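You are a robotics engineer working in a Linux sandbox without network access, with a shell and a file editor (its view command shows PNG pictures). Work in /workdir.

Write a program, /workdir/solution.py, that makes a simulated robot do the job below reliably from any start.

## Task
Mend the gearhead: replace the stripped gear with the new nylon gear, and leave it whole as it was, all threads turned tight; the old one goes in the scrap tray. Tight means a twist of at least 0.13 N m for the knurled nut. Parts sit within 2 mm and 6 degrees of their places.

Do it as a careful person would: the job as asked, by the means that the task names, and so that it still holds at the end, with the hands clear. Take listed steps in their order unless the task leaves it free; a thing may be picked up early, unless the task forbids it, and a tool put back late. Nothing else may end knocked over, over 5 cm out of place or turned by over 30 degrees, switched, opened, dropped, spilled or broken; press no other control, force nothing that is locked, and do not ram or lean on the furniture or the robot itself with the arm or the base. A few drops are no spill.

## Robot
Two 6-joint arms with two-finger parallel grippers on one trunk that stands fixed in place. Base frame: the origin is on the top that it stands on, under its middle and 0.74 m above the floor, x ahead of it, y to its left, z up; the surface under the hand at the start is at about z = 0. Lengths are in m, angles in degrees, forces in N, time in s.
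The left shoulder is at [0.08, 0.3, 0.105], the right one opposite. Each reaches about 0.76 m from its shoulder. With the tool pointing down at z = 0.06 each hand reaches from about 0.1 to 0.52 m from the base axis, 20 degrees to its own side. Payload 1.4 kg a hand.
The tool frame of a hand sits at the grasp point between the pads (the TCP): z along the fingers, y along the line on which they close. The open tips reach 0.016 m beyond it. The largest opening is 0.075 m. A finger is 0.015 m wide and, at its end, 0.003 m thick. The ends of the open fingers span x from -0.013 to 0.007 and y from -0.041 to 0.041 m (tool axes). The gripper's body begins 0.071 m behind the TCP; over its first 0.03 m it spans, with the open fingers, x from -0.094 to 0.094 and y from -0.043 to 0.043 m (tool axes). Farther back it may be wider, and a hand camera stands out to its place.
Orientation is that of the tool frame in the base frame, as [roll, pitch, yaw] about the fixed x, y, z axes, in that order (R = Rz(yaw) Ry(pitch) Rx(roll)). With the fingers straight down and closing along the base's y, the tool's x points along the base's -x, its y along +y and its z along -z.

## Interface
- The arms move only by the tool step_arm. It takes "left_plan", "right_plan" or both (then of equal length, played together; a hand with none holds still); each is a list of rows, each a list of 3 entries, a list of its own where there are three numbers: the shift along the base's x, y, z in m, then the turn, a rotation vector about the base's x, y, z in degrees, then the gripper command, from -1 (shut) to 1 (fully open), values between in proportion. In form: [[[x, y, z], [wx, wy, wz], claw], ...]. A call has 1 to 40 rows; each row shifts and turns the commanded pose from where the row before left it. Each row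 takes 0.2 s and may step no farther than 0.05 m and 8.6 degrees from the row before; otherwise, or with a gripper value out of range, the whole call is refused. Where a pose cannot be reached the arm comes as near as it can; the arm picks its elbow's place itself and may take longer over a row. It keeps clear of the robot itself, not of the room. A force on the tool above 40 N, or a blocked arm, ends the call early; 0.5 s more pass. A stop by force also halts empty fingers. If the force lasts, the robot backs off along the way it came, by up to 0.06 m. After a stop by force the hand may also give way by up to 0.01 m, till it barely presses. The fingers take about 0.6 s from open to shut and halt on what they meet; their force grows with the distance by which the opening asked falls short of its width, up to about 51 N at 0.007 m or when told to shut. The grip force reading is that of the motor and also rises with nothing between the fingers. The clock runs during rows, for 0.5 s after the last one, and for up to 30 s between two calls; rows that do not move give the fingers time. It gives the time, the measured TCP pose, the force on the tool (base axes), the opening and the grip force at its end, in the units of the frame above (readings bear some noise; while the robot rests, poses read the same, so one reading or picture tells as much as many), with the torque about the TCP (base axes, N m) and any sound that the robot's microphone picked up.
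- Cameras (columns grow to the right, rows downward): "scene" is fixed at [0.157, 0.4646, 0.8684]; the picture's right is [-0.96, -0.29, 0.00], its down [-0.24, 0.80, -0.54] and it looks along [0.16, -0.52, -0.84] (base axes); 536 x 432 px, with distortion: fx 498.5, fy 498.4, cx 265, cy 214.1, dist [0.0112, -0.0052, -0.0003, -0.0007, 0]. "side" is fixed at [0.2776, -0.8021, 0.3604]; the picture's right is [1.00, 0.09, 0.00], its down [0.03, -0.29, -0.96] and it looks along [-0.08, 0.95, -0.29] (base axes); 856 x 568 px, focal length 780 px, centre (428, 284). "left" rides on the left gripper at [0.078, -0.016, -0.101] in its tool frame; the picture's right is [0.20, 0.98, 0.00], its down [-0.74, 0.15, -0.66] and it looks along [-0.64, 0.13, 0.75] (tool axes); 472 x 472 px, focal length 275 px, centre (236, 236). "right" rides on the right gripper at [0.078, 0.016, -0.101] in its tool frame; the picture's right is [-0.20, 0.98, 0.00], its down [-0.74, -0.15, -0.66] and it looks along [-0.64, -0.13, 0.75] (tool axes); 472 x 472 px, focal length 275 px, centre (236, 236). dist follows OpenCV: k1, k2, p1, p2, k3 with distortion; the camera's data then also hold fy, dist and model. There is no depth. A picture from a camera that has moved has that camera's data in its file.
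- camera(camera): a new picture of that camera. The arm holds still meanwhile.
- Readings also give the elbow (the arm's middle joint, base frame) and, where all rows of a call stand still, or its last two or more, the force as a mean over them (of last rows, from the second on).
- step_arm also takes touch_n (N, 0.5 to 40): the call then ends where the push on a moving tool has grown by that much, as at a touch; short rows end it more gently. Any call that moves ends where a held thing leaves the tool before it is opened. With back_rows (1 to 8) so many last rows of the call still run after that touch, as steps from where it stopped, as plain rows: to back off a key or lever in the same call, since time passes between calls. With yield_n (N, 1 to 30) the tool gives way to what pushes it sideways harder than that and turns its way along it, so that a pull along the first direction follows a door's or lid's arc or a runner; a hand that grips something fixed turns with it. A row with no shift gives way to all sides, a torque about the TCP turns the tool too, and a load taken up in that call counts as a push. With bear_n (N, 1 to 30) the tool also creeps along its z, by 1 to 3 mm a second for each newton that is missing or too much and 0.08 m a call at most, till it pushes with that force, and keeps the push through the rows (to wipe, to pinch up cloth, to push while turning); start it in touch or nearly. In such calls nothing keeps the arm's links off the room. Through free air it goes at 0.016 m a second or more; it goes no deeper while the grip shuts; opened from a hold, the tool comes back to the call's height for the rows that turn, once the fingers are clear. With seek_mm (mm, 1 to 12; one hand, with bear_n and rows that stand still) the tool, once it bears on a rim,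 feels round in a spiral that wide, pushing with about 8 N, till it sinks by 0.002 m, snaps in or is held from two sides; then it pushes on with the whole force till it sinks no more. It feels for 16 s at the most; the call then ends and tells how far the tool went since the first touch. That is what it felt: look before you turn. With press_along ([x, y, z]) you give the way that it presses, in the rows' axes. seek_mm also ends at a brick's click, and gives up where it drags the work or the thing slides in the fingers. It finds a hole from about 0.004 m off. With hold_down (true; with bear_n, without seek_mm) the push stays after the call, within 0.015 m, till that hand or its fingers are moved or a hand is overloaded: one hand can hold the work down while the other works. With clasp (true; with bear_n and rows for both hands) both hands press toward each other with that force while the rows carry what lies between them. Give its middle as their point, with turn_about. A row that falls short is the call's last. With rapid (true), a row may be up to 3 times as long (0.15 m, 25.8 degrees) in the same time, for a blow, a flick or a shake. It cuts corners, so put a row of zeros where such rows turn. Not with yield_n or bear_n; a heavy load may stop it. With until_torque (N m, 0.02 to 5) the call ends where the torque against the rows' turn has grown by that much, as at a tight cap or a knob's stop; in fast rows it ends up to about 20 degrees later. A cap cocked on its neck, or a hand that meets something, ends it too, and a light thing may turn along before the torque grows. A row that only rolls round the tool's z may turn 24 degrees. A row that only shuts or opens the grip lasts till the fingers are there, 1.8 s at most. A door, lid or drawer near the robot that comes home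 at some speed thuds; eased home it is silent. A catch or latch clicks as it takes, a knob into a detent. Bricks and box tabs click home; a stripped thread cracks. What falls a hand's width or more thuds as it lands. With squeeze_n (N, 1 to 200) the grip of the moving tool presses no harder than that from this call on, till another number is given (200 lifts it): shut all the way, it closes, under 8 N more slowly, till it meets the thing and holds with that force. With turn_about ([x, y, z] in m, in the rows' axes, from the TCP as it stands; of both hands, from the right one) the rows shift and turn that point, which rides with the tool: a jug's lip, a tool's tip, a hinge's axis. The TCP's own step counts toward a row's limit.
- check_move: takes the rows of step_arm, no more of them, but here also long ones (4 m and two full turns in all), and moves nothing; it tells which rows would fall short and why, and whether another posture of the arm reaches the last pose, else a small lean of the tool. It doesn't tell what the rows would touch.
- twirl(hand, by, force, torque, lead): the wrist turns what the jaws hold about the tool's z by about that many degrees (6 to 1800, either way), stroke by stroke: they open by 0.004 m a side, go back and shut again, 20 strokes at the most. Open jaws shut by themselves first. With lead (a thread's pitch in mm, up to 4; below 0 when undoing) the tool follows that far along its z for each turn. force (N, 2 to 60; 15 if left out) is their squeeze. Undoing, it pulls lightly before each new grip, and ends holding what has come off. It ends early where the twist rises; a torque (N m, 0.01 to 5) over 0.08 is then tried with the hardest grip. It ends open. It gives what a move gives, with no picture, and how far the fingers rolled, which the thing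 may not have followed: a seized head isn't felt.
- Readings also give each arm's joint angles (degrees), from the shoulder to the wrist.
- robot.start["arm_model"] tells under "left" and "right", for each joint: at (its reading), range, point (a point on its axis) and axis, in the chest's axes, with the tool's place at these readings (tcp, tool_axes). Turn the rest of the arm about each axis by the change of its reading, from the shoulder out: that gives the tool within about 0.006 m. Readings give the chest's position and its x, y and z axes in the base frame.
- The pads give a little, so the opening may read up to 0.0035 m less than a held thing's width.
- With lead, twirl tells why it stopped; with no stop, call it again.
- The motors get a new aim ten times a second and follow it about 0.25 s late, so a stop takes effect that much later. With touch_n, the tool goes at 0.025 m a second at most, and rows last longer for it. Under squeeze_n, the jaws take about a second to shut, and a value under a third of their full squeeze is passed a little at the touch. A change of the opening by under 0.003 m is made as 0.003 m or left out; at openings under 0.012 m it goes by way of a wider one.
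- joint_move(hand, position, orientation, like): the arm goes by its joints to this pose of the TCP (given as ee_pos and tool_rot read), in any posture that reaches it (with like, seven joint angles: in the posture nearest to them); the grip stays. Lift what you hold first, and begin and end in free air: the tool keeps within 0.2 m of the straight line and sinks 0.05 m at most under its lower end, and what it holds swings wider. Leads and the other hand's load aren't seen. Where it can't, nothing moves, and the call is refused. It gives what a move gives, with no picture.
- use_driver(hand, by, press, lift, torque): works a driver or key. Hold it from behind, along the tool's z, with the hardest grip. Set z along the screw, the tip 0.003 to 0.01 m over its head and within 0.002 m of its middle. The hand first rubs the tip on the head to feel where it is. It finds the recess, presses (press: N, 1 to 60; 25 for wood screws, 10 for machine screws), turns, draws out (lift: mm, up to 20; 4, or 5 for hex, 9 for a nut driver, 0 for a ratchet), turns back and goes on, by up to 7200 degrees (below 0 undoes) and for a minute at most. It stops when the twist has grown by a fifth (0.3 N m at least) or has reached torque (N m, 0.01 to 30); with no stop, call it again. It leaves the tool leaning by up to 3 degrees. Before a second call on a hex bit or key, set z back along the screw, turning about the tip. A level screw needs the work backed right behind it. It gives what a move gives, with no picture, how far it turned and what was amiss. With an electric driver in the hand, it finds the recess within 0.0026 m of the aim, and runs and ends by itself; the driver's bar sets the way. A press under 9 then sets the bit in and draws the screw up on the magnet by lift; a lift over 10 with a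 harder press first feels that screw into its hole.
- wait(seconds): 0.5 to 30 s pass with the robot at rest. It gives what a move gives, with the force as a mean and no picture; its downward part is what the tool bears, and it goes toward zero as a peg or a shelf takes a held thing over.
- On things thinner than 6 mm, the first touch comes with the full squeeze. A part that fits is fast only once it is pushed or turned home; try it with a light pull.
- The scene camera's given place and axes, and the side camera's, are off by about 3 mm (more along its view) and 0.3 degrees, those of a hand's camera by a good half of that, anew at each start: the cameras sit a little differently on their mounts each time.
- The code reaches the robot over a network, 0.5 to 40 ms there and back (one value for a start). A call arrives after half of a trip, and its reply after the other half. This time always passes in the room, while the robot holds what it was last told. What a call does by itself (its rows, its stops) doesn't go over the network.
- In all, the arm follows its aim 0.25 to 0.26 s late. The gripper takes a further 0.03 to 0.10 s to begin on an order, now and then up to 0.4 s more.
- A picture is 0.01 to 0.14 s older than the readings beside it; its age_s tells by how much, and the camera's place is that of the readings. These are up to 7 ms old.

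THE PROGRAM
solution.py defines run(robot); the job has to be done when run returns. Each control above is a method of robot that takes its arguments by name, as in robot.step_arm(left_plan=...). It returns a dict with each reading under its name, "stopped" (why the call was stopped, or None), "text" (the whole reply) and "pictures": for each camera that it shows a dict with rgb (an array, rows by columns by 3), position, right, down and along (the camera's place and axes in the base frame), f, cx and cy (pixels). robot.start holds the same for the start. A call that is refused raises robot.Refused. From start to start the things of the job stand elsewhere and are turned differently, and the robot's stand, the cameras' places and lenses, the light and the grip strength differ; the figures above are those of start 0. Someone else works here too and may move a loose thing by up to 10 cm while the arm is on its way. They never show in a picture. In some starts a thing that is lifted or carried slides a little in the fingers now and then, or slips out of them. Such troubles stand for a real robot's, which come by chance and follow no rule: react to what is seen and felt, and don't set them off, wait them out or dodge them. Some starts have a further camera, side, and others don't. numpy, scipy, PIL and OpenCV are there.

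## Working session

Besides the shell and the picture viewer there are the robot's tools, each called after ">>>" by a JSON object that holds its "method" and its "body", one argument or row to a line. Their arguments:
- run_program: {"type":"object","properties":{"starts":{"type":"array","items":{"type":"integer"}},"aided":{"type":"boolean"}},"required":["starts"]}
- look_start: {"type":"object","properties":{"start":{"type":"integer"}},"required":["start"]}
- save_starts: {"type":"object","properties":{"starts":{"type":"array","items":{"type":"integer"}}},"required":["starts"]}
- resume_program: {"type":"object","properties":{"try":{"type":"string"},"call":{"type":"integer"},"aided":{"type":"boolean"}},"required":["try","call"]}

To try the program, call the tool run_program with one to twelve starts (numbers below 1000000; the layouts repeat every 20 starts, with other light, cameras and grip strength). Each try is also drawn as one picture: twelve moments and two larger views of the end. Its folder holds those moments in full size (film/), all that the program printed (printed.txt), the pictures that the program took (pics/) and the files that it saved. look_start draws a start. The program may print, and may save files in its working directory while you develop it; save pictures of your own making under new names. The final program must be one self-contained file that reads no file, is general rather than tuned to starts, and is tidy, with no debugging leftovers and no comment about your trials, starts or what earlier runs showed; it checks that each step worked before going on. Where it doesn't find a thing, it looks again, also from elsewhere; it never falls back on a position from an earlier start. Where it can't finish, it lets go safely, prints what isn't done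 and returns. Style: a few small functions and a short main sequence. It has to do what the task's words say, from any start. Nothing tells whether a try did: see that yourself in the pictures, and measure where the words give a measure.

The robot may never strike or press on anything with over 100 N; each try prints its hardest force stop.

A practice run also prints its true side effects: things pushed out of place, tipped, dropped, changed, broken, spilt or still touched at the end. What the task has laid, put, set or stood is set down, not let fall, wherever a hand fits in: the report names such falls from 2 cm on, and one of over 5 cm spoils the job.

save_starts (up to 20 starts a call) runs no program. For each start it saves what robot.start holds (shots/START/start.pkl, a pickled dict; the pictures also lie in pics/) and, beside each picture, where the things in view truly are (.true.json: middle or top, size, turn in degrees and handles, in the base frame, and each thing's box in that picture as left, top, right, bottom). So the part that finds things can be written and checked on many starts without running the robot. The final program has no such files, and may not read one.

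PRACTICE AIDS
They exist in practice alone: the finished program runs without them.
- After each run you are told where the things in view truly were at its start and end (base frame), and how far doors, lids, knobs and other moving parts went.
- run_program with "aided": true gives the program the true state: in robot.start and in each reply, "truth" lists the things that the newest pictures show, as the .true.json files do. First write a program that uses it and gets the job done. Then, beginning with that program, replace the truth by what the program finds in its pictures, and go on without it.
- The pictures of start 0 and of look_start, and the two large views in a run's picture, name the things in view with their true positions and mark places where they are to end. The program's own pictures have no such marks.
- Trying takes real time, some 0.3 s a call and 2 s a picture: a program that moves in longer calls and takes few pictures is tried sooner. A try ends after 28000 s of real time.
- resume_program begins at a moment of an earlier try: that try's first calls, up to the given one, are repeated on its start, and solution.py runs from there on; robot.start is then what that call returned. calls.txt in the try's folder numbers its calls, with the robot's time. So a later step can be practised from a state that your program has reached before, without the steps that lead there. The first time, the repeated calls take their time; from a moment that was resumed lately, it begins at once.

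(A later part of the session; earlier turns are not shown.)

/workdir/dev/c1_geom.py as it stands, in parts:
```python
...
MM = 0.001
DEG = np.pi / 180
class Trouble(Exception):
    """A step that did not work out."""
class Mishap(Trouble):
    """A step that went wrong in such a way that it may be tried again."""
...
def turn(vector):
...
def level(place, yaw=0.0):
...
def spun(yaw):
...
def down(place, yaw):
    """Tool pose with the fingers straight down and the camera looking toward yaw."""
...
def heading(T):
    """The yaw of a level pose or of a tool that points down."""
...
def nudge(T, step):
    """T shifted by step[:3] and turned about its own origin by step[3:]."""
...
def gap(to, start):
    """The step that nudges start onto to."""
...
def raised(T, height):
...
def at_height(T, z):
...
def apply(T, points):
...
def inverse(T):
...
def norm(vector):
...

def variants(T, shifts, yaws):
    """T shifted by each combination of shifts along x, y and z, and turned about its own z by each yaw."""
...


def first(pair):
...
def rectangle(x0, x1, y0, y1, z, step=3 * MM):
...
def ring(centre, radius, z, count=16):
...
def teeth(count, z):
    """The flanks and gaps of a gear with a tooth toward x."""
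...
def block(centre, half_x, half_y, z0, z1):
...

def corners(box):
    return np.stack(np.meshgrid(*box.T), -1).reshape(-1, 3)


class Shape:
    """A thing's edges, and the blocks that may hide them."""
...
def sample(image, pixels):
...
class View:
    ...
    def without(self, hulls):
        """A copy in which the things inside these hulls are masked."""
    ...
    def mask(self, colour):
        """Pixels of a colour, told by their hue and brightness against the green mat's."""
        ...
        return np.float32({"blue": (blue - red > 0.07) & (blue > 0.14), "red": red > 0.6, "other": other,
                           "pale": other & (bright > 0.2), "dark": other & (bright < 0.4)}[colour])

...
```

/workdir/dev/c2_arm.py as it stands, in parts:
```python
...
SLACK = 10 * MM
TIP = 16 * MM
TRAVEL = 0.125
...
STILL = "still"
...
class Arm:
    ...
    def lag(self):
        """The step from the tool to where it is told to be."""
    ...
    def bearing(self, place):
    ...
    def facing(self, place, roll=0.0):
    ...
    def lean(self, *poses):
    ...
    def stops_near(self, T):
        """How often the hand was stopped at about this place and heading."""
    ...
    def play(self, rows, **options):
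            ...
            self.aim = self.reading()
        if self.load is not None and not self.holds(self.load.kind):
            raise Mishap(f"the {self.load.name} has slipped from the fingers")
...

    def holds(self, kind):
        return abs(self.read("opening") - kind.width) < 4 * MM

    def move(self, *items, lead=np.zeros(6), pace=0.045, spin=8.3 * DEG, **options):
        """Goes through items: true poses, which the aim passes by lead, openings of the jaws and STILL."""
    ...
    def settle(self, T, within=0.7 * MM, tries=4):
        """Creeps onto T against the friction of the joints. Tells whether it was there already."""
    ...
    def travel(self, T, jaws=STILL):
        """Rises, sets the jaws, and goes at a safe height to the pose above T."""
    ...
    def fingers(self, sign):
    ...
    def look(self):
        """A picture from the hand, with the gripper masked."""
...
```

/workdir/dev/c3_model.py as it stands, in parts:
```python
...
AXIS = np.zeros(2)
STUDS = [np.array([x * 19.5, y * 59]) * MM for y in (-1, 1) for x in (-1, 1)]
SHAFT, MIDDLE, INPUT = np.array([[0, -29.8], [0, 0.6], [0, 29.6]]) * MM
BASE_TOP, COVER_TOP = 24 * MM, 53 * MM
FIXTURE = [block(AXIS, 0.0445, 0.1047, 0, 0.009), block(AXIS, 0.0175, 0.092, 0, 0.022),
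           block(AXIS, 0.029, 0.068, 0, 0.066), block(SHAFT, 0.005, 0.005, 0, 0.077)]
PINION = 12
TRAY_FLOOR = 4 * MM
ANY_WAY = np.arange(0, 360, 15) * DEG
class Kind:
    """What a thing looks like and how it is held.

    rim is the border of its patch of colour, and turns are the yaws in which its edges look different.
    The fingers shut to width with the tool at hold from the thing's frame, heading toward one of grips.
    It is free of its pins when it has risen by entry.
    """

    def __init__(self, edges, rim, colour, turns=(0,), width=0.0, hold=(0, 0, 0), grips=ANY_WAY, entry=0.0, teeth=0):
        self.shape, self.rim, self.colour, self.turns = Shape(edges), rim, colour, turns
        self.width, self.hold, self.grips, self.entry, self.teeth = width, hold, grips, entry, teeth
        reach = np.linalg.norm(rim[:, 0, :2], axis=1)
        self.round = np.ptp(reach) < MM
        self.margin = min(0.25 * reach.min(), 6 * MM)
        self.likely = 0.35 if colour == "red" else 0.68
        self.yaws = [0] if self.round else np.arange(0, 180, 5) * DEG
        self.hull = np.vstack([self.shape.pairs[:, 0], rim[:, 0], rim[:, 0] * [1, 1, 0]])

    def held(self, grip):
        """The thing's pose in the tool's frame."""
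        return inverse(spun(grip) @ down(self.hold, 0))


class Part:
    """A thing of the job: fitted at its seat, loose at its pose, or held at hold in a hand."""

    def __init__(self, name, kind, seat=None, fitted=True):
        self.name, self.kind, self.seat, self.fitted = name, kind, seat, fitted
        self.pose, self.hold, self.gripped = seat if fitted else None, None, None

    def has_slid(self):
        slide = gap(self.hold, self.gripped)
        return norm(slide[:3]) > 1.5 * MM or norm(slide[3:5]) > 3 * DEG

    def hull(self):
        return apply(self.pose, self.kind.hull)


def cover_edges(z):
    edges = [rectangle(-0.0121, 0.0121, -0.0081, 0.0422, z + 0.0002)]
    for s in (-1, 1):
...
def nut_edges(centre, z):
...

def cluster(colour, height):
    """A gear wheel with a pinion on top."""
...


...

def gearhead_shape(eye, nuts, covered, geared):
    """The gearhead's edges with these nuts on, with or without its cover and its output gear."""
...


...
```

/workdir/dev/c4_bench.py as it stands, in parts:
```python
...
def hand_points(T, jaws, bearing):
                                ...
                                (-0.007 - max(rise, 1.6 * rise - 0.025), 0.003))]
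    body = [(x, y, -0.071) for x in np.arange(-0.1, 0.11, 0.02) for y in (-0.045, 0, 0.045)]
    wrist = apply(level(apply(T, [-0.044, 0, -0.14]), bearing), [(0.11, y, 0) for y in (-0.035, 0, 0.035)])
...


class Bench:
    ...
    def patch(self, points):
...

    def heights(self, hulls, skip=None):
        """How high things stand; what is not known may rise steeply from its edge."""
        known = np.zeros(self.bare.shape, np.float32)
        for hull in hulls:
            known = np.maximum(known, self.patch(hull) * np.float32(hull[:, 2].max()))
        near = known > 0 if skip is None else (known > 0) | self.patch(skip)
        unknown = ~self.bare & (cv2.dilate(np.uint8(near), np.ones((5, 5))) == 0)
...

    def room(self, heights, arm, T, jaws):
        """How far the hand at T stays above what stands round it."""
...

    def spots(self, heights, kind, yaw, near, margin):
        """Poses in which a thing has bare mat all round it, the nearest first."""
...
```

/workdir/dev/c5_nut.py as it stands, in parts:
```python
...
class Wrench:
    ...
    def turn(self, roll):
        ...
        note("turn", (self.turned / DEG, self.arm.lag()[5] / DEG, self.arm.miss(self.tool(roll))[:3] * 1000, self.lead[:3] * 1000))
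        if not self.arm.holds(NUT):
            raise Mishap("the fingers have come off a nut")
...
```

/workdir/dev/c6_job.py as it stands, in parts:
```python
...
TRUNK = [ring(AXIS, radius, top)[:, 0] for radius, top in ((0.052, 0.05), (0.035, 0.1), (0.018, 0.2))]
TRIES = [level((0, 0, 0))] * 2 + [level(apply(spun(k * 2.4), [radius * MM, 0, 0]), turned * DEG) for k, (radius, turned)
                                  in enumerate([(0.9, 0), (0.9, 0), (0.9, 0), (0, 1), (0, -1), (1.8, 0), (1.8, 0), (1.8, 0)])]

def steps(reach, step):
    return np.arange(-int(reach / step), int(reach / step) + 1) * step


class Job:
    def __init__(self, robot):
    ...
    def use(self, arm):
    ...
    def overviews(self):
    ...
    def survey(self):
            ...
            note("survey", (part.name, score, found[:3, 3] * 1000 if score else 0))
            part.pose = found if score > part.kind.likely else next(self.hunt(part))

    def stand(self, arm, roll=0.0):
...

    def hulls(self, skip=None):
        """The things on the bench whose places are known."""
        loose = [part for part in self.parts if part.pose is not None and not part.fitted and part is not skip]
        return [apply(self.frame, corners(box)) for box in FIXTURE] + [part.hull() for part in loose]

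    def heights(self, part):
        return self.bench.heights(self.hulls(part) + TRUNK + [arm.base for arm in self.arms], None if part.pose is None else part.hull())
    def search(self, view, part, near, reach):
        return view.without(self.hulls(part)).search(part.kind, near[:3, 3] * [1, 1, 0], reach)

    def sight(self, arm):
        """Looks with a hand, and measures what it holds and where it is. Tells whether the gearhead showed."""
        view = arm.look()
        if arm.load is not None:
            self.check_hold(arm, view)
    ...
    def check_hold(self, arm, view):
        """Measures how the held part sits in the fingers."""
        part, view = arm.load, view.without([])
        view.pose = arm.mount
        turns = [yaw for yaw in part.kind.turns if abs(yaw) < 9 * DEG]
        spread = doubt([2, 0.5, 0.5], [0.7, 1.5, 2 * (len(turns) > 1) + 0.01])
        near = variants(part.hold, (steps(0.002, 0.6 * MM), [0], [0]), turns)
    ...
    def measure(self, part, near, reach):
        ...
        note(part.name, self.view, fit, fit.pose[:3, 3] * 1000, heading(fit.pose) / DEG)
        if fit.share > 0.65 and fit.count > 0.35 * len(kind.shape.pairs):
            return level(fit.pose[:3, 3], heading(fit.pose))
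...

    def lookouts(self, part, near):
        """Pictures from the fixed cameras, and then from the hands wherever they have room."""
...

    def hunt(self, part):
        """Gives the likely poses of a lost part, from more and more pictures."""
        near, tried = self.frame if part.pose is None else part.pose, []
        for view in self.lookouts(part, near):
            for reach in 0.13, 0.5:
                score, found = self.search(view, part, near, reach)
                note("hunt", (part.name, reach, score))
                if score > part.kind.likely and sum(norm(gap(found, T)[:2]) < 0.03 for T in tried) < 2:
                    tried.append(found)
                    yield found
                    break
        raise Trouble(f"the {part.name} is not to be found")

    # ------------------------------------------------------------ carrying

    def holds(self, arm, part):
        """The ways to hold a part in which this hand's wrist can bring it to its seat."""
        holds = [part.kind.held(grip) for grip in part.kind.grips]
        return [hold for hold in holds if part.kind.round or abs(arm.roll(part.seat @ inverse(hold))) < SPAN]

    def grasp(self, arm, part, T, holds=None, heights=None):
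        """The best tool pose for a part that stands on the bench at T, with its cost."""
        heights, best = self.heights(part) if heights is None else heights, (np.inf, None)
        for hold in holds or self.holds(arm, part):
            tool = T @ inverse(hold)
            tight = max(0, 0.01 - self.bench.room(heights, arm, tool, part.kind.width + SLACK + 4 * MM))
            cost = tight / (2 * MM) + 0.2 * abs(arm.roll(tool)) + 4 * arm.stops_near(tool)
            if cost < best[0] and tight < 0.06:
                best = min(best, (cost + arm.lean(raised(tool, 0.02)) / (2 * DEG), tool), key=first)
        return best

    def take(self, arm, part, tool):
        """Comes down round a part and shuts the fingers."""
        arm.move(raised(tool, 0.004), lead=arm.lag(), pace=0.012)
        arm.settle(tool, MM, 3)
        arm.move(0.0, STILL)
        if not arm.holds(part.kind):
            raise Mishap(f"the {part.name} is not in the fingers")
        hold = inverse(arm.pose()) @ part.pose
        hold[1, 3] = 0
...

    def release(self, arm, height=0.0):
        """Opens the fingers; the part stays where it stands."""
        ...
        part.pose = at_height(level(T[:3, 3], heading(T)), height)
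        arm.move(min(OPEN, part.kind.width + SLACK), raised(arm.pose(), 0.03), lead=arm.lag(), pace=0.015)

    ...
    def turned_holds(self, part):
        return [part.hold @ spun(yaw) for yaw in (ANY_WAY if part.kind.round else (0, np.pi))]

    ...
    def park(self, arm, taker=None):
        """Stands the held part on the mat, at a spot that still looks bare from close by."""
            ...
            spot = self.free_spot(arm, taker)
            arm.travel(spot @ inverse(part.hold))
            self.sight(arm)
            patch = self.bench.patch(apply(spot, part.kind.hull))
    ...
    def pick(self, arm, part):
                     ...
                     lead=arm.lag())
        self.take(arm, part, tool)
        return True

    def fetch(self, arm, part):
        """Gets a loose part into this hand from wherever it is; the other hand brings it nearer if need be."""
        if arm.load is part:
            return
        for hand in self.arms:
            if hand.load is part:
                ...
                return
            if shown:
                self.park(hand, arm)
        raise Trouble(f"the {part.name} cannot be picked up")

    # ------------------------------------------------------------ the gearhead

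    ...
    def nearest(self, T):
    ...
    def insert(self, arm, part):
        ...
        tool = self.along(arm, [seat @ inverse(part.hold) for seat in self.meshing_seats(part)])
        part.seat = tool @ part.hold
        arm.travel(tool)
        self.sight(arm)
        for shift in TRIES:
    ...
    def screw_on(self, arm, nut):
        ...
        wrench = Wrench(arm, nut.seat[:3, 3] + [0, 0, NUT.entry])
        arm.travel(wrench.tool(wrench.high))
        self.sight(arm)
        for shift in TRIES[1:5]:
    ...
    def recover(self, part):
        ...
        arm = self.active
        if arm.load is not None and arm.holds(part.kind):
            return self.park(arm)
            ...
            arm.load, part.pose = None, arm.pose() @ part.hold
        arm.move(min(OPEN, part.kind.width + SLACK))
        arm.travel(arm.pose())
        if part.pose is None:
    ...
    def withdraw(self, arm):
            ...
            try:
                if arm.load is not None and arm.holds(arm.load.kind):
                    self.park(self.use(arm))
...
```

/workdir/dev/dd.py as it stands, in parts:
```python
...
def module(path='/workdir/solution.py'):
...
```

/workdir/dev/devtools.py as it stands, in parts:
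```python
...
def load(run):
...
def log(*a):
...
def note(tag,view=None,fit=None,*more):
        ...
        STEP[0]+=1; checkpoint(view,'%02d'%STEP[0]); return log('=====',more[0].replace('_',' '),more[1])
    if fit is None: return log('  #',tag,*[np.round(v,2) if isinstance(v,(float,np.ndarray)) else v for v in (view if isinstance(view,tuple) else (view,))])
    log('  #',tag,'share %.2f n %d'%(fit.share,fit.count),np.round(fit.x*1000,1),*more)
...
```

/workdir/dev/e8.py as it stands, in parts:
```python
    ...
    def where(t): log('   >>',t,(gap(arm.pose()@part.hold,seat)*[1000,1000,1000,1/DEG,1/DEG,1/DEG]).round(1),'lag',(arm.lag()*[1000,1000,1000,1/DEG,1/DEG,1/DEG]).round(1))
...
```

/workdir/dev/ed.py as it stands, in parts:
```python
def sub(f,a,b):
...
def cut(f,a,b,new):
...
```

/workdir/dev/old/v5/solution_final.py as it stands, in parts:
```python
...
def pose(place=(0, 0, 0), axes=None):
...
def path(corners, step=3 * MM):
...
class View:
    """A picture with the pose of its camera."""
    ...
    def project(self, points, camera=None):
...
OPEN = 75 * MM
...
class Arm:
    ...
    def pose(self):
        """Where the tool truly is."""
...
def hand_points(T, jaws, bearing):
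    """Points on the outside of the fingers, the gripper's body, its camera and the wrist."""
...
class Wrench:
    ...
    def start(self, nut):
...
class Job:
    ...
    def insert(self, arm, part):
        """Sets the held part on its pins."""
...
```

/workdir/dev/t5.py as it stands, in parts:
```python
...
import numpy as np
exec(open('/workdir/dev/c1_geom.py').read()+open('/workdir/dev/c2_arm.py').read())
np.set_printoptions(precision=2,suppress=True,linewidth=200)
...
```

```bash
cd /workdir/dev; cat > /tmp/v3.py <<'E'
import sys; sys.path.insert(0,'/workdir/dev')
from dd import *
import devtools
ns=module('/workdir/dev/old/v5/solution_final.py'); globals().update({k:v for k,v in ns.items() if not k.startswith('__') and k not in('run','log','load','save')})
st=pickle.load(open('/workdir/shots/3/start.pkl','rb'))
print(st['pictures'].keys())
v=View(st['pictures']['side']) if 'side' in st['pictures'] else None
for n in range(20):
    st=pickle.load(open('/workdir/shots/%d/start.pkl'%n,'rb'))
    if 'side' in st['pictures']: break
v=View(st['pictures']['side']); im=cv2.resize(v.rgb[...,::-1],None,fx=2,fy=2,interpolation=cv2.INTER_CUBIC)
T=pose(st['right_ee_pos'],Rotation.from_euler('xyz',st['right_tool_rot'],True).as_matrix())
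for p in v.project(hand_points(T,OPEN,0)): cv2.circle(im,tuple(np.int32(p*2)),2,(0,0,255),-1)
u=np.int32(v.project(T[:3,3])*2); cv2.circle(im,tuple(u),4,(255,0,0),-1)
cv2.imwrite('/tmp/o.png',im[max(u[1]-750,0):u[1]+150,max(u[0]-500,0):u[0]+500])
E
python3 /tmp/v3.py
```

```text
dict_keys(['scene', 'right', 'left', 'side'])
```

View /tmp/o.png

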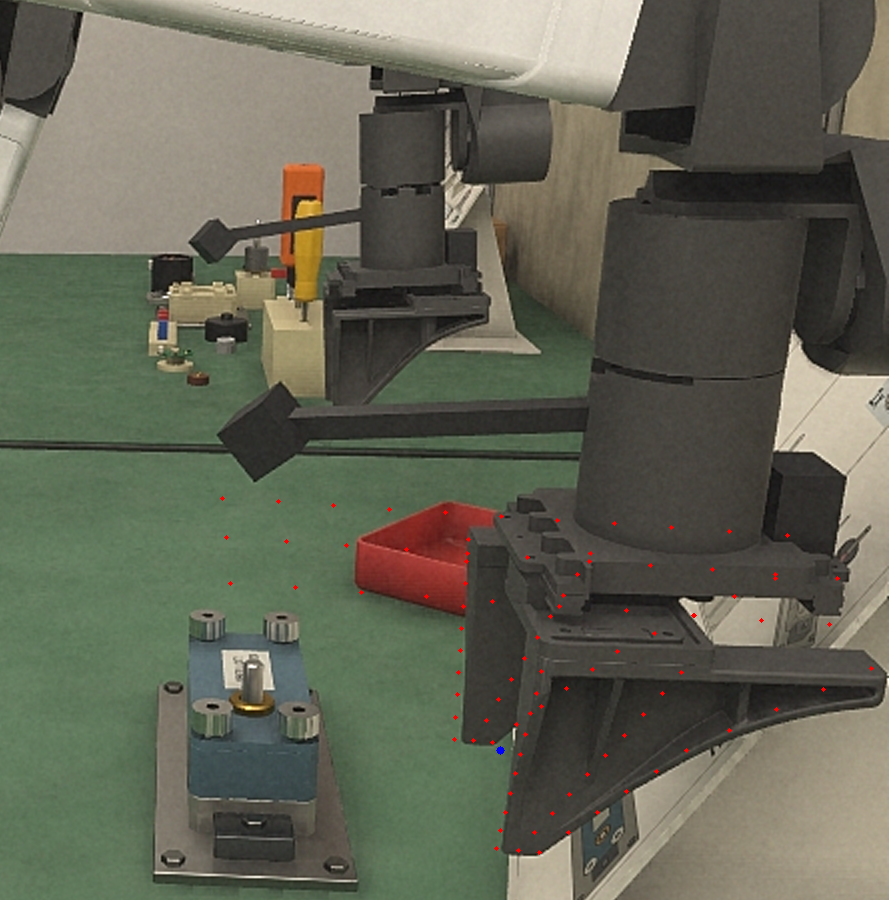

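```bash
cd /workdir/dev; python3 - <<'E'
from ed import *
f='c1_geom.py'
sub(f,'''def corners(box):
    return np.stack(np.meshgrid(*box.T), -1).reshape(-1, 3)
''','''def box(*measures):
    return np.stack(np.meshgrid(*block(*measures).T), -1).reshape(-1, 3)


def drum(centre, radius, z0, z1):
    return np.vstack([ring(centre, radius, z, 14)[:, 0] for z in (z0, z1)])
''')
sub(f,'''"dark": other & (bright < 0.4)}''','''"dark": other & (bright < 0.2)}''')
sub(f,'''def variants(T, shifts, yaws):''','''def steps(reach, step):
    return np.arange(-int(reach / step), int(reach / step) + 1) * step


def variants(T, shifts, yaws):''')

f='c2_arm.py'
sub(f,"not self.holds(self.load.kind)","not self.holds(self.load.width)")
sub(f,'''    def holds(self, kind):
        return abs(self.read("opening") - kind.width) < 4 * MM''','''    def holds(self, width):
        return abs(self.read("opening") - width) < 4 * MM''')

f='c3_model.py'
cut(f,"FIXTURE = [","PINION =",'''HOUSING = [box(AXIS, 0.0445, 0.1047, 0, 0.006), box(AXIS, 0.029, 0.068, 0, BASE_TOP)]
FITTINGS = [box((0, y), 0.0175, 0.012, 0.006, 0.022) for y in (-0.08, 0.08)] + [
    drum(pin, 0.003, BASE_TOP, top) for pin, top in zip([*STUDS, SHAFT, MIDDLE, INPUT], [0.061] * 4 + [0.036, 0.048, 0.041])]
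''')
cut(f,'''    """What a thing looks like''','''    def held(self, grip)''','''    """What a thing looks like and how it is held.

    It is made of convex bodies, the widest first, and lies still on the mat at the tilts in rests.
    rim is the border of its patch of colour, and turns are the yaws in which its edges look different.
    The fingers shut to width with the tool at hold from the thing's frame, heading toward one of grips.
    It is free of its pins when it has risen by entry.
    """

    def __init__(self, bodies, edges, rim, colour, turns=(0,), width=0.0, hold=(0, 0, 0), grips=ANY_WAY,
                 entry=0.0, teeth=0, rests=(0,), dark=False):
        self.bodies, self.hull, self.rests = bodies, np.vstack(bodies), np.array(rests) * DEG
        self.shape, self.rim, self.colour, self.dark, self.turns = Shape(edges), rim, colour, dark, turns
        self.width, self.hold, self.grips, self.entry, self.teeth = width, hold, grips, entry, teeth
        reach = np.linalg.norm(rim[:, 0, :2], axis=1)
        self.round = np.ptp(reach) < MM
        self.margin = min(0.25 * reach.min(), 6 * MM)
        self.yaws = [0] if self.round else np.arange(0, 180, 5) * DEG

''')
cut(f,'''    """A thing of the job: fitted''','''    def has_slid''','''    """A thing of the job: fitted at its seat, loose at its pose, or held at hold in a hand.

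    While a tumbled part is held, rest is the frame in it that is to come level onto the mat.
    """

    def __init__(self, name, kind, seat=None, fitted=True):
        self.name, self.kind, self.seat, self.fitted = name, kind, seat, fitted
        self.pose = seat if fitted else None
        self.hold = self.gripped = self.width = self.rest = None

''')
cut(f,'''def cluster(colour, height):''','''def gearhead_shape''','''def cluster(colour, height, dark=False):
    """A gear wheel with a pinion on top."""
    return Kind([drum(AXIS, 0.02, 0, 0.0057), drum(AXIS, 0.0095, 0.0057, height)],
                [teeth(26, 0.0057), teeth(PINION, height), ring(AXIS, 0.003, height, 10)],
                ring(AXIS, 0.0195, 0.006, 20), colour, np.arange(-90, 90, 2) * DEG, 0.0195, (0, 0, 0.023),
                np.arange(15, 360, 30) * DEG, 0.016, 26, (0, 180), dark)


NEW_GEAR, OLD_GEAR, BRASS_GEAR = cluster("pale", 0.0148), cluster("other", 0.0148, True), cluster("other", 0.0128)
OUTPUT_GEAR = Kind([drum(AXIS, 0.0215, 0.0147, 0.0207), drum(AXIS, 0.0076, 0, 0.0147), drum(AXIS, 0.0038, 0.0207, 0.052)],
                   [apply(spun(np.pi / 28), teeth(28, 0.0207)), ring(AXIS, 0.0038, 0.052, 10)],
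                   ring(AXIS, 0.021, 0.021, 20), "other", np.arange(-6, 7, 2) * DEG, 0.0075, (0, 0, 0.042),
                   entry=0.0115, teeth=28, rests=(0, 45, 120), dark=True)
NUT = Kind([drum(AXIS, 0.0093, 0.003, 0.013), drum(AXIS, 0.0056, 0, 0.003)], nut_edges(AXIS, 0), ring(AXIS, 0.0092, 0.013),
           "other", width=0.0175, hold=(0, 0, 0.0215), entry=0.006, rests=(0, 90, 180))
COVER = Kind([box(AXIS, 0.029, 0.068, 0, 0.029)], cover_edges(0.029) + [ring(stud, 0.0035, 0.029, 10) for stud in STUDS],
             rectangle(-0.029, 0.029, -0.068, 0.068, 0.029, 0.012), "blue",
             np.add.outer([0, 180], np.arange(-4, 5, 2)).ravel() * DEG, 0.057, (-0.018, 0, 0.028),
             np.array([90, -90]) * DEG, 0.035)
TRAY = Kind([box(AXIS, 0.065, 0.05, 0, 0.035)], [rectangle(-0.065, 0.065, -0.05, 0.05, 0.035)],
            rectangle(-0.065, 0.065, -0.05, 0.05, 0.035, 0.012), "red")


''')
sub(f,'''    def hull(self):
        return apply(self.pose, self.kind.hull)
''','''    def hull(self):
        return apply(self.pose, self.kind.hull)

    def bodies(self, T):
        return [apply(T, body) for body in self.kind.bodies]
''')

f='c4_bench.py'
sub(f,"body = [(x, y, -0.071) for x","body = [(x, y, -0.071 - 0.2 * max(x, 0)) for x")
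sub(f,'''    def heights(self, hulls, skip=None):
        """How high things stand; what is not known may rise steeply from its edge."""
        known = np.zeros(self.bare.shape, np.float32)
        for hull in hulls:
            known = np.maximum(known, self.patch(hull) * np.float32(hull[:, 2].max()))
''','''    def confine(self, view):
        """A copy of a hand's or a fixed camera's picture with all masked that lies over ground never seen bare."""
        view = view.without([])
        flat = (np.dstack(np.indices(view.blocked.shape)[::-1]) - view.centre) / view.focal
        rays = flat @ view.pose[:3, :2].T + view.pose[:3, 2]
        ground = view.pose[:3, 3] - rays * view.pose[2, 3] / np.minimum(rays[..., 2:], -1e-3)
        view.blocked[self.read(cv2.erode(np.uint8(self.bare), np.ones((3, 3))), ground) == 0] = 1
        return view

    def read(self, layer, points):
        cells = self.cells(points)
        return layer[cells[..., 1], cells[..., 0]]

    def stack(self, heights, hulls):
        for hull in hulls:
            heights = np.maximum(heights, self.patch(hull) * np.float32(hull[:, 2].max()))
        return heights

    def heights(self, hulls, skip=None):
        """How high things stand; what is not known may rise steeply from its edge."""
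        known = self.stack(np.zeros(self.bare.shape, np.float32), hulls)
''')
cut(f,"    def room(self","    def spots",'''    def room(self, heights, arm, T, jaws, bodies=()):
        """How far the hand at T and the bodies in it stay above what stands round them. The mat may be nearer."""
        heights = cv2.dilate(np.where(heights > 0, heights, np.float32(-0.006)), np.ones((3, 3)))
        points = hand_points(T, jaws, arm.bearing(T[:3, 3]))
        return min([*points[:, 2] - self.read(heights, points),
                    *(body[:, 2].min() - heights[self.patch(body)].max() for body in bodies)])

''')
open('c4_bench.py','a').write('''

# ---------------------------------------------------------------- parts that have tumbled

VOXEL = 3 * MM
PITCHES = np.array([-45, 30]) * DEG


class Silhouettes:
    """Finds how a part lies from several pictures; each comes with the evidence of its pixels, from -1 to 1.

    Only the two widest bodies are drawn, since a polished shaft mirrors what is round it.
    """

    def __init__(self, kind, pictures, bench, heights):
        self.kind, self.pictures, self.bench = kind, pictures, bench
        self.middle = kind.bodies[0].mean(0)
        self.bodies, self.hull = [body - self.middle for body in kind.bodies[:2]], kind.hull - self.middle
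        self.sizes = np.sort(np.ptp(kind.bodies[0], axis=0))
        self.low, self.high = (grow(heights, np.ones((3, 3))) for grow in (cv2.erode, cv2.dilate))
        self.random = np.random.default_rng(0)

    def guesses(self, near, count=60000):
        """Poses round near that the pictures leave room for."""
        corner = near * [1, 1, 0] - [44 * VOXEL, 44 * VOXEL, 0]
        voxels = np.moveaxis(np.indices((89, 89, 36)), 0, 3) * VOXEL + corner
        volume = np.mean([sample(cv2.GaussianBlur(evidence, (0, 0), 1.5), view.project(voxels.reshape(89, -1, 3)))
                          for view, evidence in self.pictures], 0).reshape(89, 89, 36)
        weight = np.maximum(volume.ravel() - 0.3, 1e-6) ** 2
        places = self.random.choice(voxels.reshape(-1, 3), count, p=weight / weight.sum())
        axes = Rotation.random(count, 0).as_matrix()
        if not self.kind.round:
            axes[axes[:, 2, 2] < 0, :, 1:] *= -1
        inner = np.vstack([share * body for body in self.bodies for share in ((0.85,) if self.kind.round else (0.85, 0.4))])
        index = ((places[:, None] + inner @ axes.transpose(0, 2, 1) - corner) / VOXEL).round().astype(int)
        filled = volume[tuple(np.clip(index, 0, [88, 88, 35]).transpose(2, 0, 1))].mean(1)
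        sunk = np.maximum(-(places[:, 2] + (axes[:, 2] @ self.hull.T).min(1)) - VOXEL, 0)
        return [pose(places[k], axes[k]) for k in np.argsort(50 * sunk - filled)[:200]]

    def score(self, T):
        """The evidence inside the part's outline, less a fine for a pose in which it could not lie."""
        area = 0
        for view, evidence in self.pictures:
            inside = np.zeros(evidence.shape, np.uint8)
            for body in self.bodies:
                cv2.fillConvexPoly(inside, cv2.convexHull(np.int32(view.project(apply(T, body)) * 8)), 1, shift=3)
            area += evidence[inside > 0].sum() * (0.9 * norm((T - view.pose)[:3, 3]) / view.focal[0]) ** 2
        points = apply(T, self.hull)
        low, high = self.bench.read(self.low, points), self.bench.read(self.high, points)
        if high.max() > 0:
            fine = max((low - points[:, 2]).max() - 0.003, (points[:, 2] - high).min() - 0.02, 0) / self.sizes[2]
        else:
            fine = abs(points[:, 2].min()) / self.sizes[2] + 0.5 * np.abs(np.arccos(T[2, 2].clip(-1, 1)) - self.kind.rests).min()
        return area / (self.sizes[1:].prod() * len(self.pictures)) - fine

    def climb(self, T):
        best = self.score(T), T
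        for scale in np.geomspace(1, 0.06, 350):
            step = self.random.normal(size=6) * np.repeat([0.12 * self.sizes[2], 0.3], 3) * self.random.integers(2, size=6)
            T = nudge(best[1], scale * step)
            best = max(best, (self.score(T), T), key=first)
        return best

    def find(self, near):
        """The score and the pose that explain the pictures best."""
        score, T = max(map(self.climb, sorted(self.guesses(near), key=self.score)[-8:]), key=first)
        return score, T @ pose(-self.middle)


def pinches(kind, T, body):
    """Ways to take a body of a part that lies at T between the fingertips.

    Each is the tool's pose and the frame in the part that the hand can then bring level onto the mat.
    """
    for grip in kind.grips:
        for pitch in np.arange(-180, 180, 7.5) * DEG:
            middle, back = level(body.mean(0), grip), down((0, 0, 0), 0)
            tool = T @ middle @ back @ pose(axes=turn([0, pitch, 0])) @ pose([0, 0, 0.0035 - TIP])
            if tool[2, 2] < -0.7 and abs(tool[2, 1]) < 0.26:
                rest = middle @ pose(axes=turn([0, pitch - np.clip(pitch, *PITCHES), 0]))
                yield tool, rest @ pose([0, 0, apply(inverse(rest), kind.hull)[:, 2].min()])
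''')

f='c5_nut.py'
sub(f,"self.arm.holds(NUT)","self.arm.holds(NUT.width)")

f='c6_job.py'
sub(f,'''def steps(reach, step):
    return np.arange(-int(reach / step), int(reach / step) + 1) * step


''','')
sub(f,'''TRIES = [''','''CLEAR = 18 * MM
TRIES = [''')
sub(f,'''            part.pose = found if score > part.kind.likely else next(self.hunt(part))
''','''            part.pose = found if score > self.likely(part) else next(self.hunt(part))
        self.bench.bare |= self.bench.patch(self.new_gear.hull())
''')
cut(f,"    def hulls(self","    def heights",'''    def hulls(self, skip=None):
        """The things on the bench whose places are known; the gearhead's pale housing comes first."""
        parts = [part for part in self.parts if part.pose is not None and part is not skip]
        return [apply(self.frame, body) for body in HOUSING + FITTINGS] + sum((part.bodies(part.pose) for part in parts), [])

''')
sub(f,'''        return view.without(self.hulls(part)).search(part.kind, near[:3, 3] * [1, 1, 0], reach)
''','''        return view.without(self.hulls(part)).search(part.kind, near[:3, 3] * [1, 1, 0], reach)

    def likely(self, part):
        """The score from which a patch is worth a closer look. A part that has been handled may have tumbled."""
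        return 0.35 if part is self.tray else 0.68 if part.pose is None else 0.45
''')
sub(f,'''        part, view = arm.load, view.without([])
''','''        part, view = arm.load, view.without([])
        if part.rest is not None:
            return
''')
sub(f,"if fit.share > 0.65 and fit.count > 0.35","if fit.share > 0.72 and fit.count > 0.35")
cut(f,"    def lookouts","    def hunt",'''    def has_room(self, arm, part, T):
        return self.bench.room(self.heights(part), arm, T, OPEN) > 0.01 and arm.lean(T) < 20 * DEG

    def look_from(self, arm, T):
        self.use(arm).travel(T, OPEN)
        self.sight(arm)
        return self.view

    def lookouts(self, part, near):
        """Pictures from the fixed cameras, and then from the hands wherever they have room."""
        for view in self.overviews():
            yield view.without([hand_points(arm.pose(), OPEN, arm.bearing(arm.pose()[:3, 3])) for arm in self.arms])
        stands = [(arm, arm.facing(apply(level(arm.foot * [1, 1, 0], bearing * np.sign(arm.foot[1])), [radius, 0, TRAVEL]), roll))
                  for arm in self.arms for bearing in np.array([-70, -35, 0, 35]) * DEG
                  for radius, roll in ((0.35, 0), (0.25, 1.2), (0.25, -1.2))]
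        for arm, stand in sorted(stands, key=lambda pair: norm((pair[1] - near)[:2, 3])):
            if self.has_room(arm, part, stand):
                yield self.look_from(arm, stand)

''')
cut(f,"    def hunt","    # ------------------------------------------------------------ carrying",'''    def hunt(self, part):
        """Gives the likely poses of a lost part, from more and more pictures."""
        known, likely, tried = part.pose is not None, self.likely(part), []
        near = part.pose if known else self.frame
        for view in self.lookouts(part, near):
            view = view.without(TRUNK + [arm.base for arm in self.arms])
            if known and part.kind.round:
                view = self.bench.confine(view)
            for reach in 0.13, 0.5, 0.5:
                score, found = self.search(view, part, near, reach)
                note("hunt", (part.name, reach, score, found[:3, 3] * 1000 if score else 0))
                if score > likely:
                    view = view.without([apply(found, part.kind.hull)])
                    if sum(norm(gap(found, T)[:2]) < 0.03 for T in tried) < 2:
                        tried.append(found)
                        yield found
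        raise Trouble(f"the {part.name} is not to be found")

    def evidence(self, view, part):
        """For each pixel, how much it speaks for a part's being there (1) or against it (-1)."""
        hulls, other = self.hulls(part), view.mask("other")
        value = other * (2 - self.bench.confine(view.without(hulls)).blocked) - 1
        if part is self.cover:
            value = np.maximum(2 * view.mask("blue"), 0.7 * other) - 1
        elif part.kind.dark:
            housing, rest = (view.without(some).blocked for some in (hulls[:len(HOUSING)], hulls[len(HOUSING):]))
            value = np.where(housing, np.minimum(2 * view.mask("dark") - 1, 1 - rest), value)
        return value * (1 - view.blocked)

    def inspect(self, arm, part):
        """Looks at a part from all sides, and gives its pose however it lies, or None."""
        place, views = at_height(part.pose, TRAVEL)[:3, 3], []
        inward = (arm.foot - place) * [1, 1, 0] / norm((arm.foot - place)[:2])
        for roll in sorted(steps(101 * DEG, 50 * DEG), reverse=bool(arm.roll(arm.pose()) > 0)):
            stands = [arm.facing(place + back * inward, roll) for back in (0, 0.04, -0.04, 0.08, 0.12)]
            views += [self.look_from(arm, T) for T in stands if self.has_room(arm, part, T)][:1] if False else []
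        return None

''')
cut(f,"        for roll in sorted(steps(101","    # ------------------------------------------------------------ carrying",'''        for roll in sorted(steps(101 * DEG, 50 * DEG), reverse=bool(arm.roll(arm.pose()) > 0)):
            stands = (arm.facing(place + back * inward, roll) for back in (0, 0.04, -0.04, 0.08, 0.12))
            stand = next((T for T in stands if self.has_room(arm, part, T)), None)
            if stand is not None:
                views.append(self.look_from(arm, stand))
        if len(views) < 2:
            return None
        pictures = [(view, self.evidence(view, part)) for view in views]
        score, found = Silhouettes(part.kind, pictures, self.bench, self.heights(part)).find(place)
        note("LIES", views, None, part, found, score)
        return found if score > 0.1 else None

''')
cut(f,"    def take(self","    def release",'''    def take(self, arm, part, tool, width, rest=None):
        """Comes down round a part and shuts the fingers."""
        arm.move(raised(tool, 0.004), lead=arm.lag(), pace=0.012)
        arm.settle(tool, MM, 3)
        arm.move(0.0, STILL)
        if not arm.holds(width):
            raise Mishap(f"the {part.name} is not in the fingers")
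        hold = inverse(arm.pose()) @ part.pose
        hold[1, 3] = 0
        if not part.fitted:
            self.bench.bare |= self.bench.patch(part.hull())
        self.have(arm, part, hold, rest)

    def have(self, arm, part, hold, rest=None):
        """Notes how a part sits in the fingers that have just shut on it."""
        arm.load, part.pose, part.fitted = part, None, False
        part.hold, part.rest, part.width = hold, rest, arm.read("opening")
        self.check_hold(arm, arm.look())
        part.gripped = part.hold

    def draw_up(self, arm):
        """Raises the held part slowly till it is free of any pins."""
        arm.move(*arm.way(arm.pose(), raised(arm.pose(), arm.load.kind.entry + 0.01), 0.005), lead=arm.lag())

    def carry(self, arm, tool):
        """Takes the held part to above a tool pose, no higher than it has to be, so that it cannot fall far."""
        part, here = arm.load, arm.pose()
        heights = np.maximum(cv2.dilate(self.heights(part), np.ones((5, 5))), 0.015)
        way = [here, *arm.way(here, at_height(tool, here[2, 3]), 0.025)]
        needs = [T[2, 3] + CLEAR - self.bench.room(heights, arm, T, part.width, part.bodies(T @ part.hold)) for T in way]
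        needs = [min(max(needs[:k + 2]), max(needs[max(k - 1, 0):]), TRAVEL + 0.02) for k in range(len(way))]
        note("carry", (np.array(needs) * 1000,))
        arm.move(*map(at_height, way, needs), pace=0.035)

''')
sub(f,"arm.move(min(OPEN, part.kind.width + SLACK), raised(arm.pose(), 0.03)","arm.move(min(OPEN, part.width + SLACK), raised(arm.pose(), 0.03)")
sub(f,'''        return [part.hold @ spun(yaw) for''','''        hold = part.hold if part.rest is None else part.hold @ part.rest
        return [hold @ spun(yaw) for''')
sub(f,'''            arm.travel(spot @ inverse(part.hold))
''','''            self.carry(arm, spot @ inverse(part.hold))
''')
sub(f,'''        self.take(arm, part, tool)
        return True
''','''        self.take(arm, part, tool, part.kind.width)
        return True

    def pinch(self, arm, part):
        """The best way to take a tumbled part: its cost, the tool's pose, the part's width there and its rest."""
        best, heights = (np.inf,), self.heights(part)
        for body, placed in zip(part.kind.bodies, part.bodies(part.pose)):
            width = np.ptp(body[:, 0])
            for tool, rest in pinches(part.kind, part.pose, body):
                tight = max(0, 0.008 - self.bench.room(heights, arm, tool, min(OPEN, width + 1.5 * SLACK)))
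                cost = tight / (2 * MM) + 4 * np.arccos(rest[2, 2]) + 6 * abs(tool[2, 1]) + 3 * (1 + tool[2, 2])
                cost += 4 * arm.stops_near(tool) + (width < part.kind.hull[:, 0].max())
                if cost < best[0] and tight < 0.02:
                    best = min(best, (cost + arm.lean(tool, raised(tool, 0.03)) / (2 * DEG), tool, width, rest), key=first)
            heights = self.bench.stack(heights, [placed])
        return best

    def set_up(self, part):
        """Sets a tumbled part on the mat, as upright as the hand can. False if the part showed, None if it didn't."""
        arm, last = self.nearest(part.pose), part.pose
        found = self.inspect(arm, part)
        if found is None:
            return None
        part.pose = found
        cost, *way = self.pinch(arm, part)
        note("pinch", (cost, *((way[0][:3, 3] * 1000, way[0][:3, 2], way[1], np.arccos(way[2][2, 2]) / DEG) if way else ())))
        if cost < np.inf and norm(gap(found, last)[:2]) < 0.06:
            arm.travel(way[0], min(OPEN, way[1] + 1.5 * SLACK))
            self.sight(arm)
            arm.move(raised(way[0], 0.035), lead=arm.lag())
            self.sight(arm)
            self.take(arm, part, *way)
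            self.draw_up(arm)
            self.park(arm)
        part.pose = level(part.hull().mean(0) * [1, 1, 0], heading(part.pose))
        return False
''')
sub(f,'''            if shown:
                self.park(hand, arm)
''','''            if shown:
                self.park(hand, arm)
            if shown is None:
                shown = self.set_up(part)
''')
sub(f,'''        self.take(arm, part, tool)
        arm.move(*arm.way(arm.pose(), raised(arm.pose(), part.kind.entry + 0.01), 0.005), lead=arm.lag())
''','''        self.take(arm, part, tool, part.kind.width)
        self.draw_up(arm)
''')
sub(f,'''        part.seat = tool @ part.hold
        arm.travel(tool)
''','''        part.seat = tool @ part.hold
        self.carry(arm, tool)
''')
sub(f,"        arm.travel(wrench.tool(wrench.high))\n","        self.carry(arm, wrench.tool(wrench.high))\n")
sub(f,"arm.load is not None and arm.holds(part.kind)","arm.load is not None and arm.holds(part.width)")
sub(f,"        arm.move(min(OPEN, part.kind.width + SLACK))\n        arm.travel(arm.pose())","        arm.move(min(OPEN, max(part.kind.width, arm.read(\"opening\")) + SLACK))\n        arm.travel(arm.pose())")
sub(f,"arm.holds(arm.load.kind)","arm.holds(arm.load.width)")
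sub(f,'''        if arm.load is part:
            return
''','''        if arm.load is part and part.rest is None:
            return
''')

f='devtools.py'
sub(f,"    if fit is None: return log","""    if tag=='LIES':
        part,T,score=more; ims=[]; log('  # LIES',part.name,'score %.2f'%score,(T[:3,3]*1000).round(),'tilt %.0f'%np.degrees(np.arccos(np.clip(T[2,2],-1,1))),'views',len(view))
        for v in view:
            im=v.rgb[...,::-1].copy()
            for b in part.bodies(T): cv2.polylines(im,[cv2.convexHull(np.int32(v.project(b)*8))],True,(0,0,255),1,cv2.LINE_AA,3)
            ims.append(im[:380])
        os.makedirs('fits',exist_ok=True); cv2.imwrite('fits/%03d_lies.jpg'%CNT[0],np.hstack(ims)); return
    if fit is None: return log""")
E
grep -n "corners\|FIXTURE\|\.likely" c*.py | grep -v "^cal"; grep -n "heading(" c6_job.py
```

```text
c1_geom.py:121:def path(corners, step=3 * MM):
c1_geom.py:122:    return np.concatenate([line(a, b, step) for a, b in zip(corners, corners[1:])])
c6_job.py:67:            part.pose = found if score > self.likely(part) else next(self.hunt(part))
c6_job.py:193:        known, likely, tried = part.pose is not None, self.likely(part), []
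155:        note(part.name, self.view, fit, fit.pose[:3, 3] * 1000, heading(fit.pose) / DEG)
157:            return level(fit.pose[:3, 3], heading(fit.pose))
166:                found = self.measure(part, found @ spun(heading(part.pose) * part.kind.round), 0.003)
292:        part.pose = at_height(level(T[:3, 3], heading(T)), height)
311:            for spot in self.bench.spots(heights, part.kind, heading(self.frame), near, margin):
379:        part.pose = level(part.hull().mean(0) * [1, 1, 0], heading(part.pose))
408:        return min(tools, key=lambda tool: 2 * abs(wrap(heading(tool) - heading(self.frame) - np.pi / 2, np.pi))
456:        phase = (heading(self.frame) - heading(driver.pose)) * PINION
457:        return [level(part.seat[:3, 3], heading(self.frame) + (phase + k * 2 * np.pi) / part.kind.teeth)
499:        nut.hold = nut.hold @ spun(heading(inverse(nut.hold)))
504:            self.line_up(arm, level(nut.seat[:3, 3], heading(wrench.tool(wrench.high))) @ shift)
573:        part.pose = part.seat if part.fitted else level(part.pose[:3, 3] * [1, 1, 0], heading(part.pose))
```

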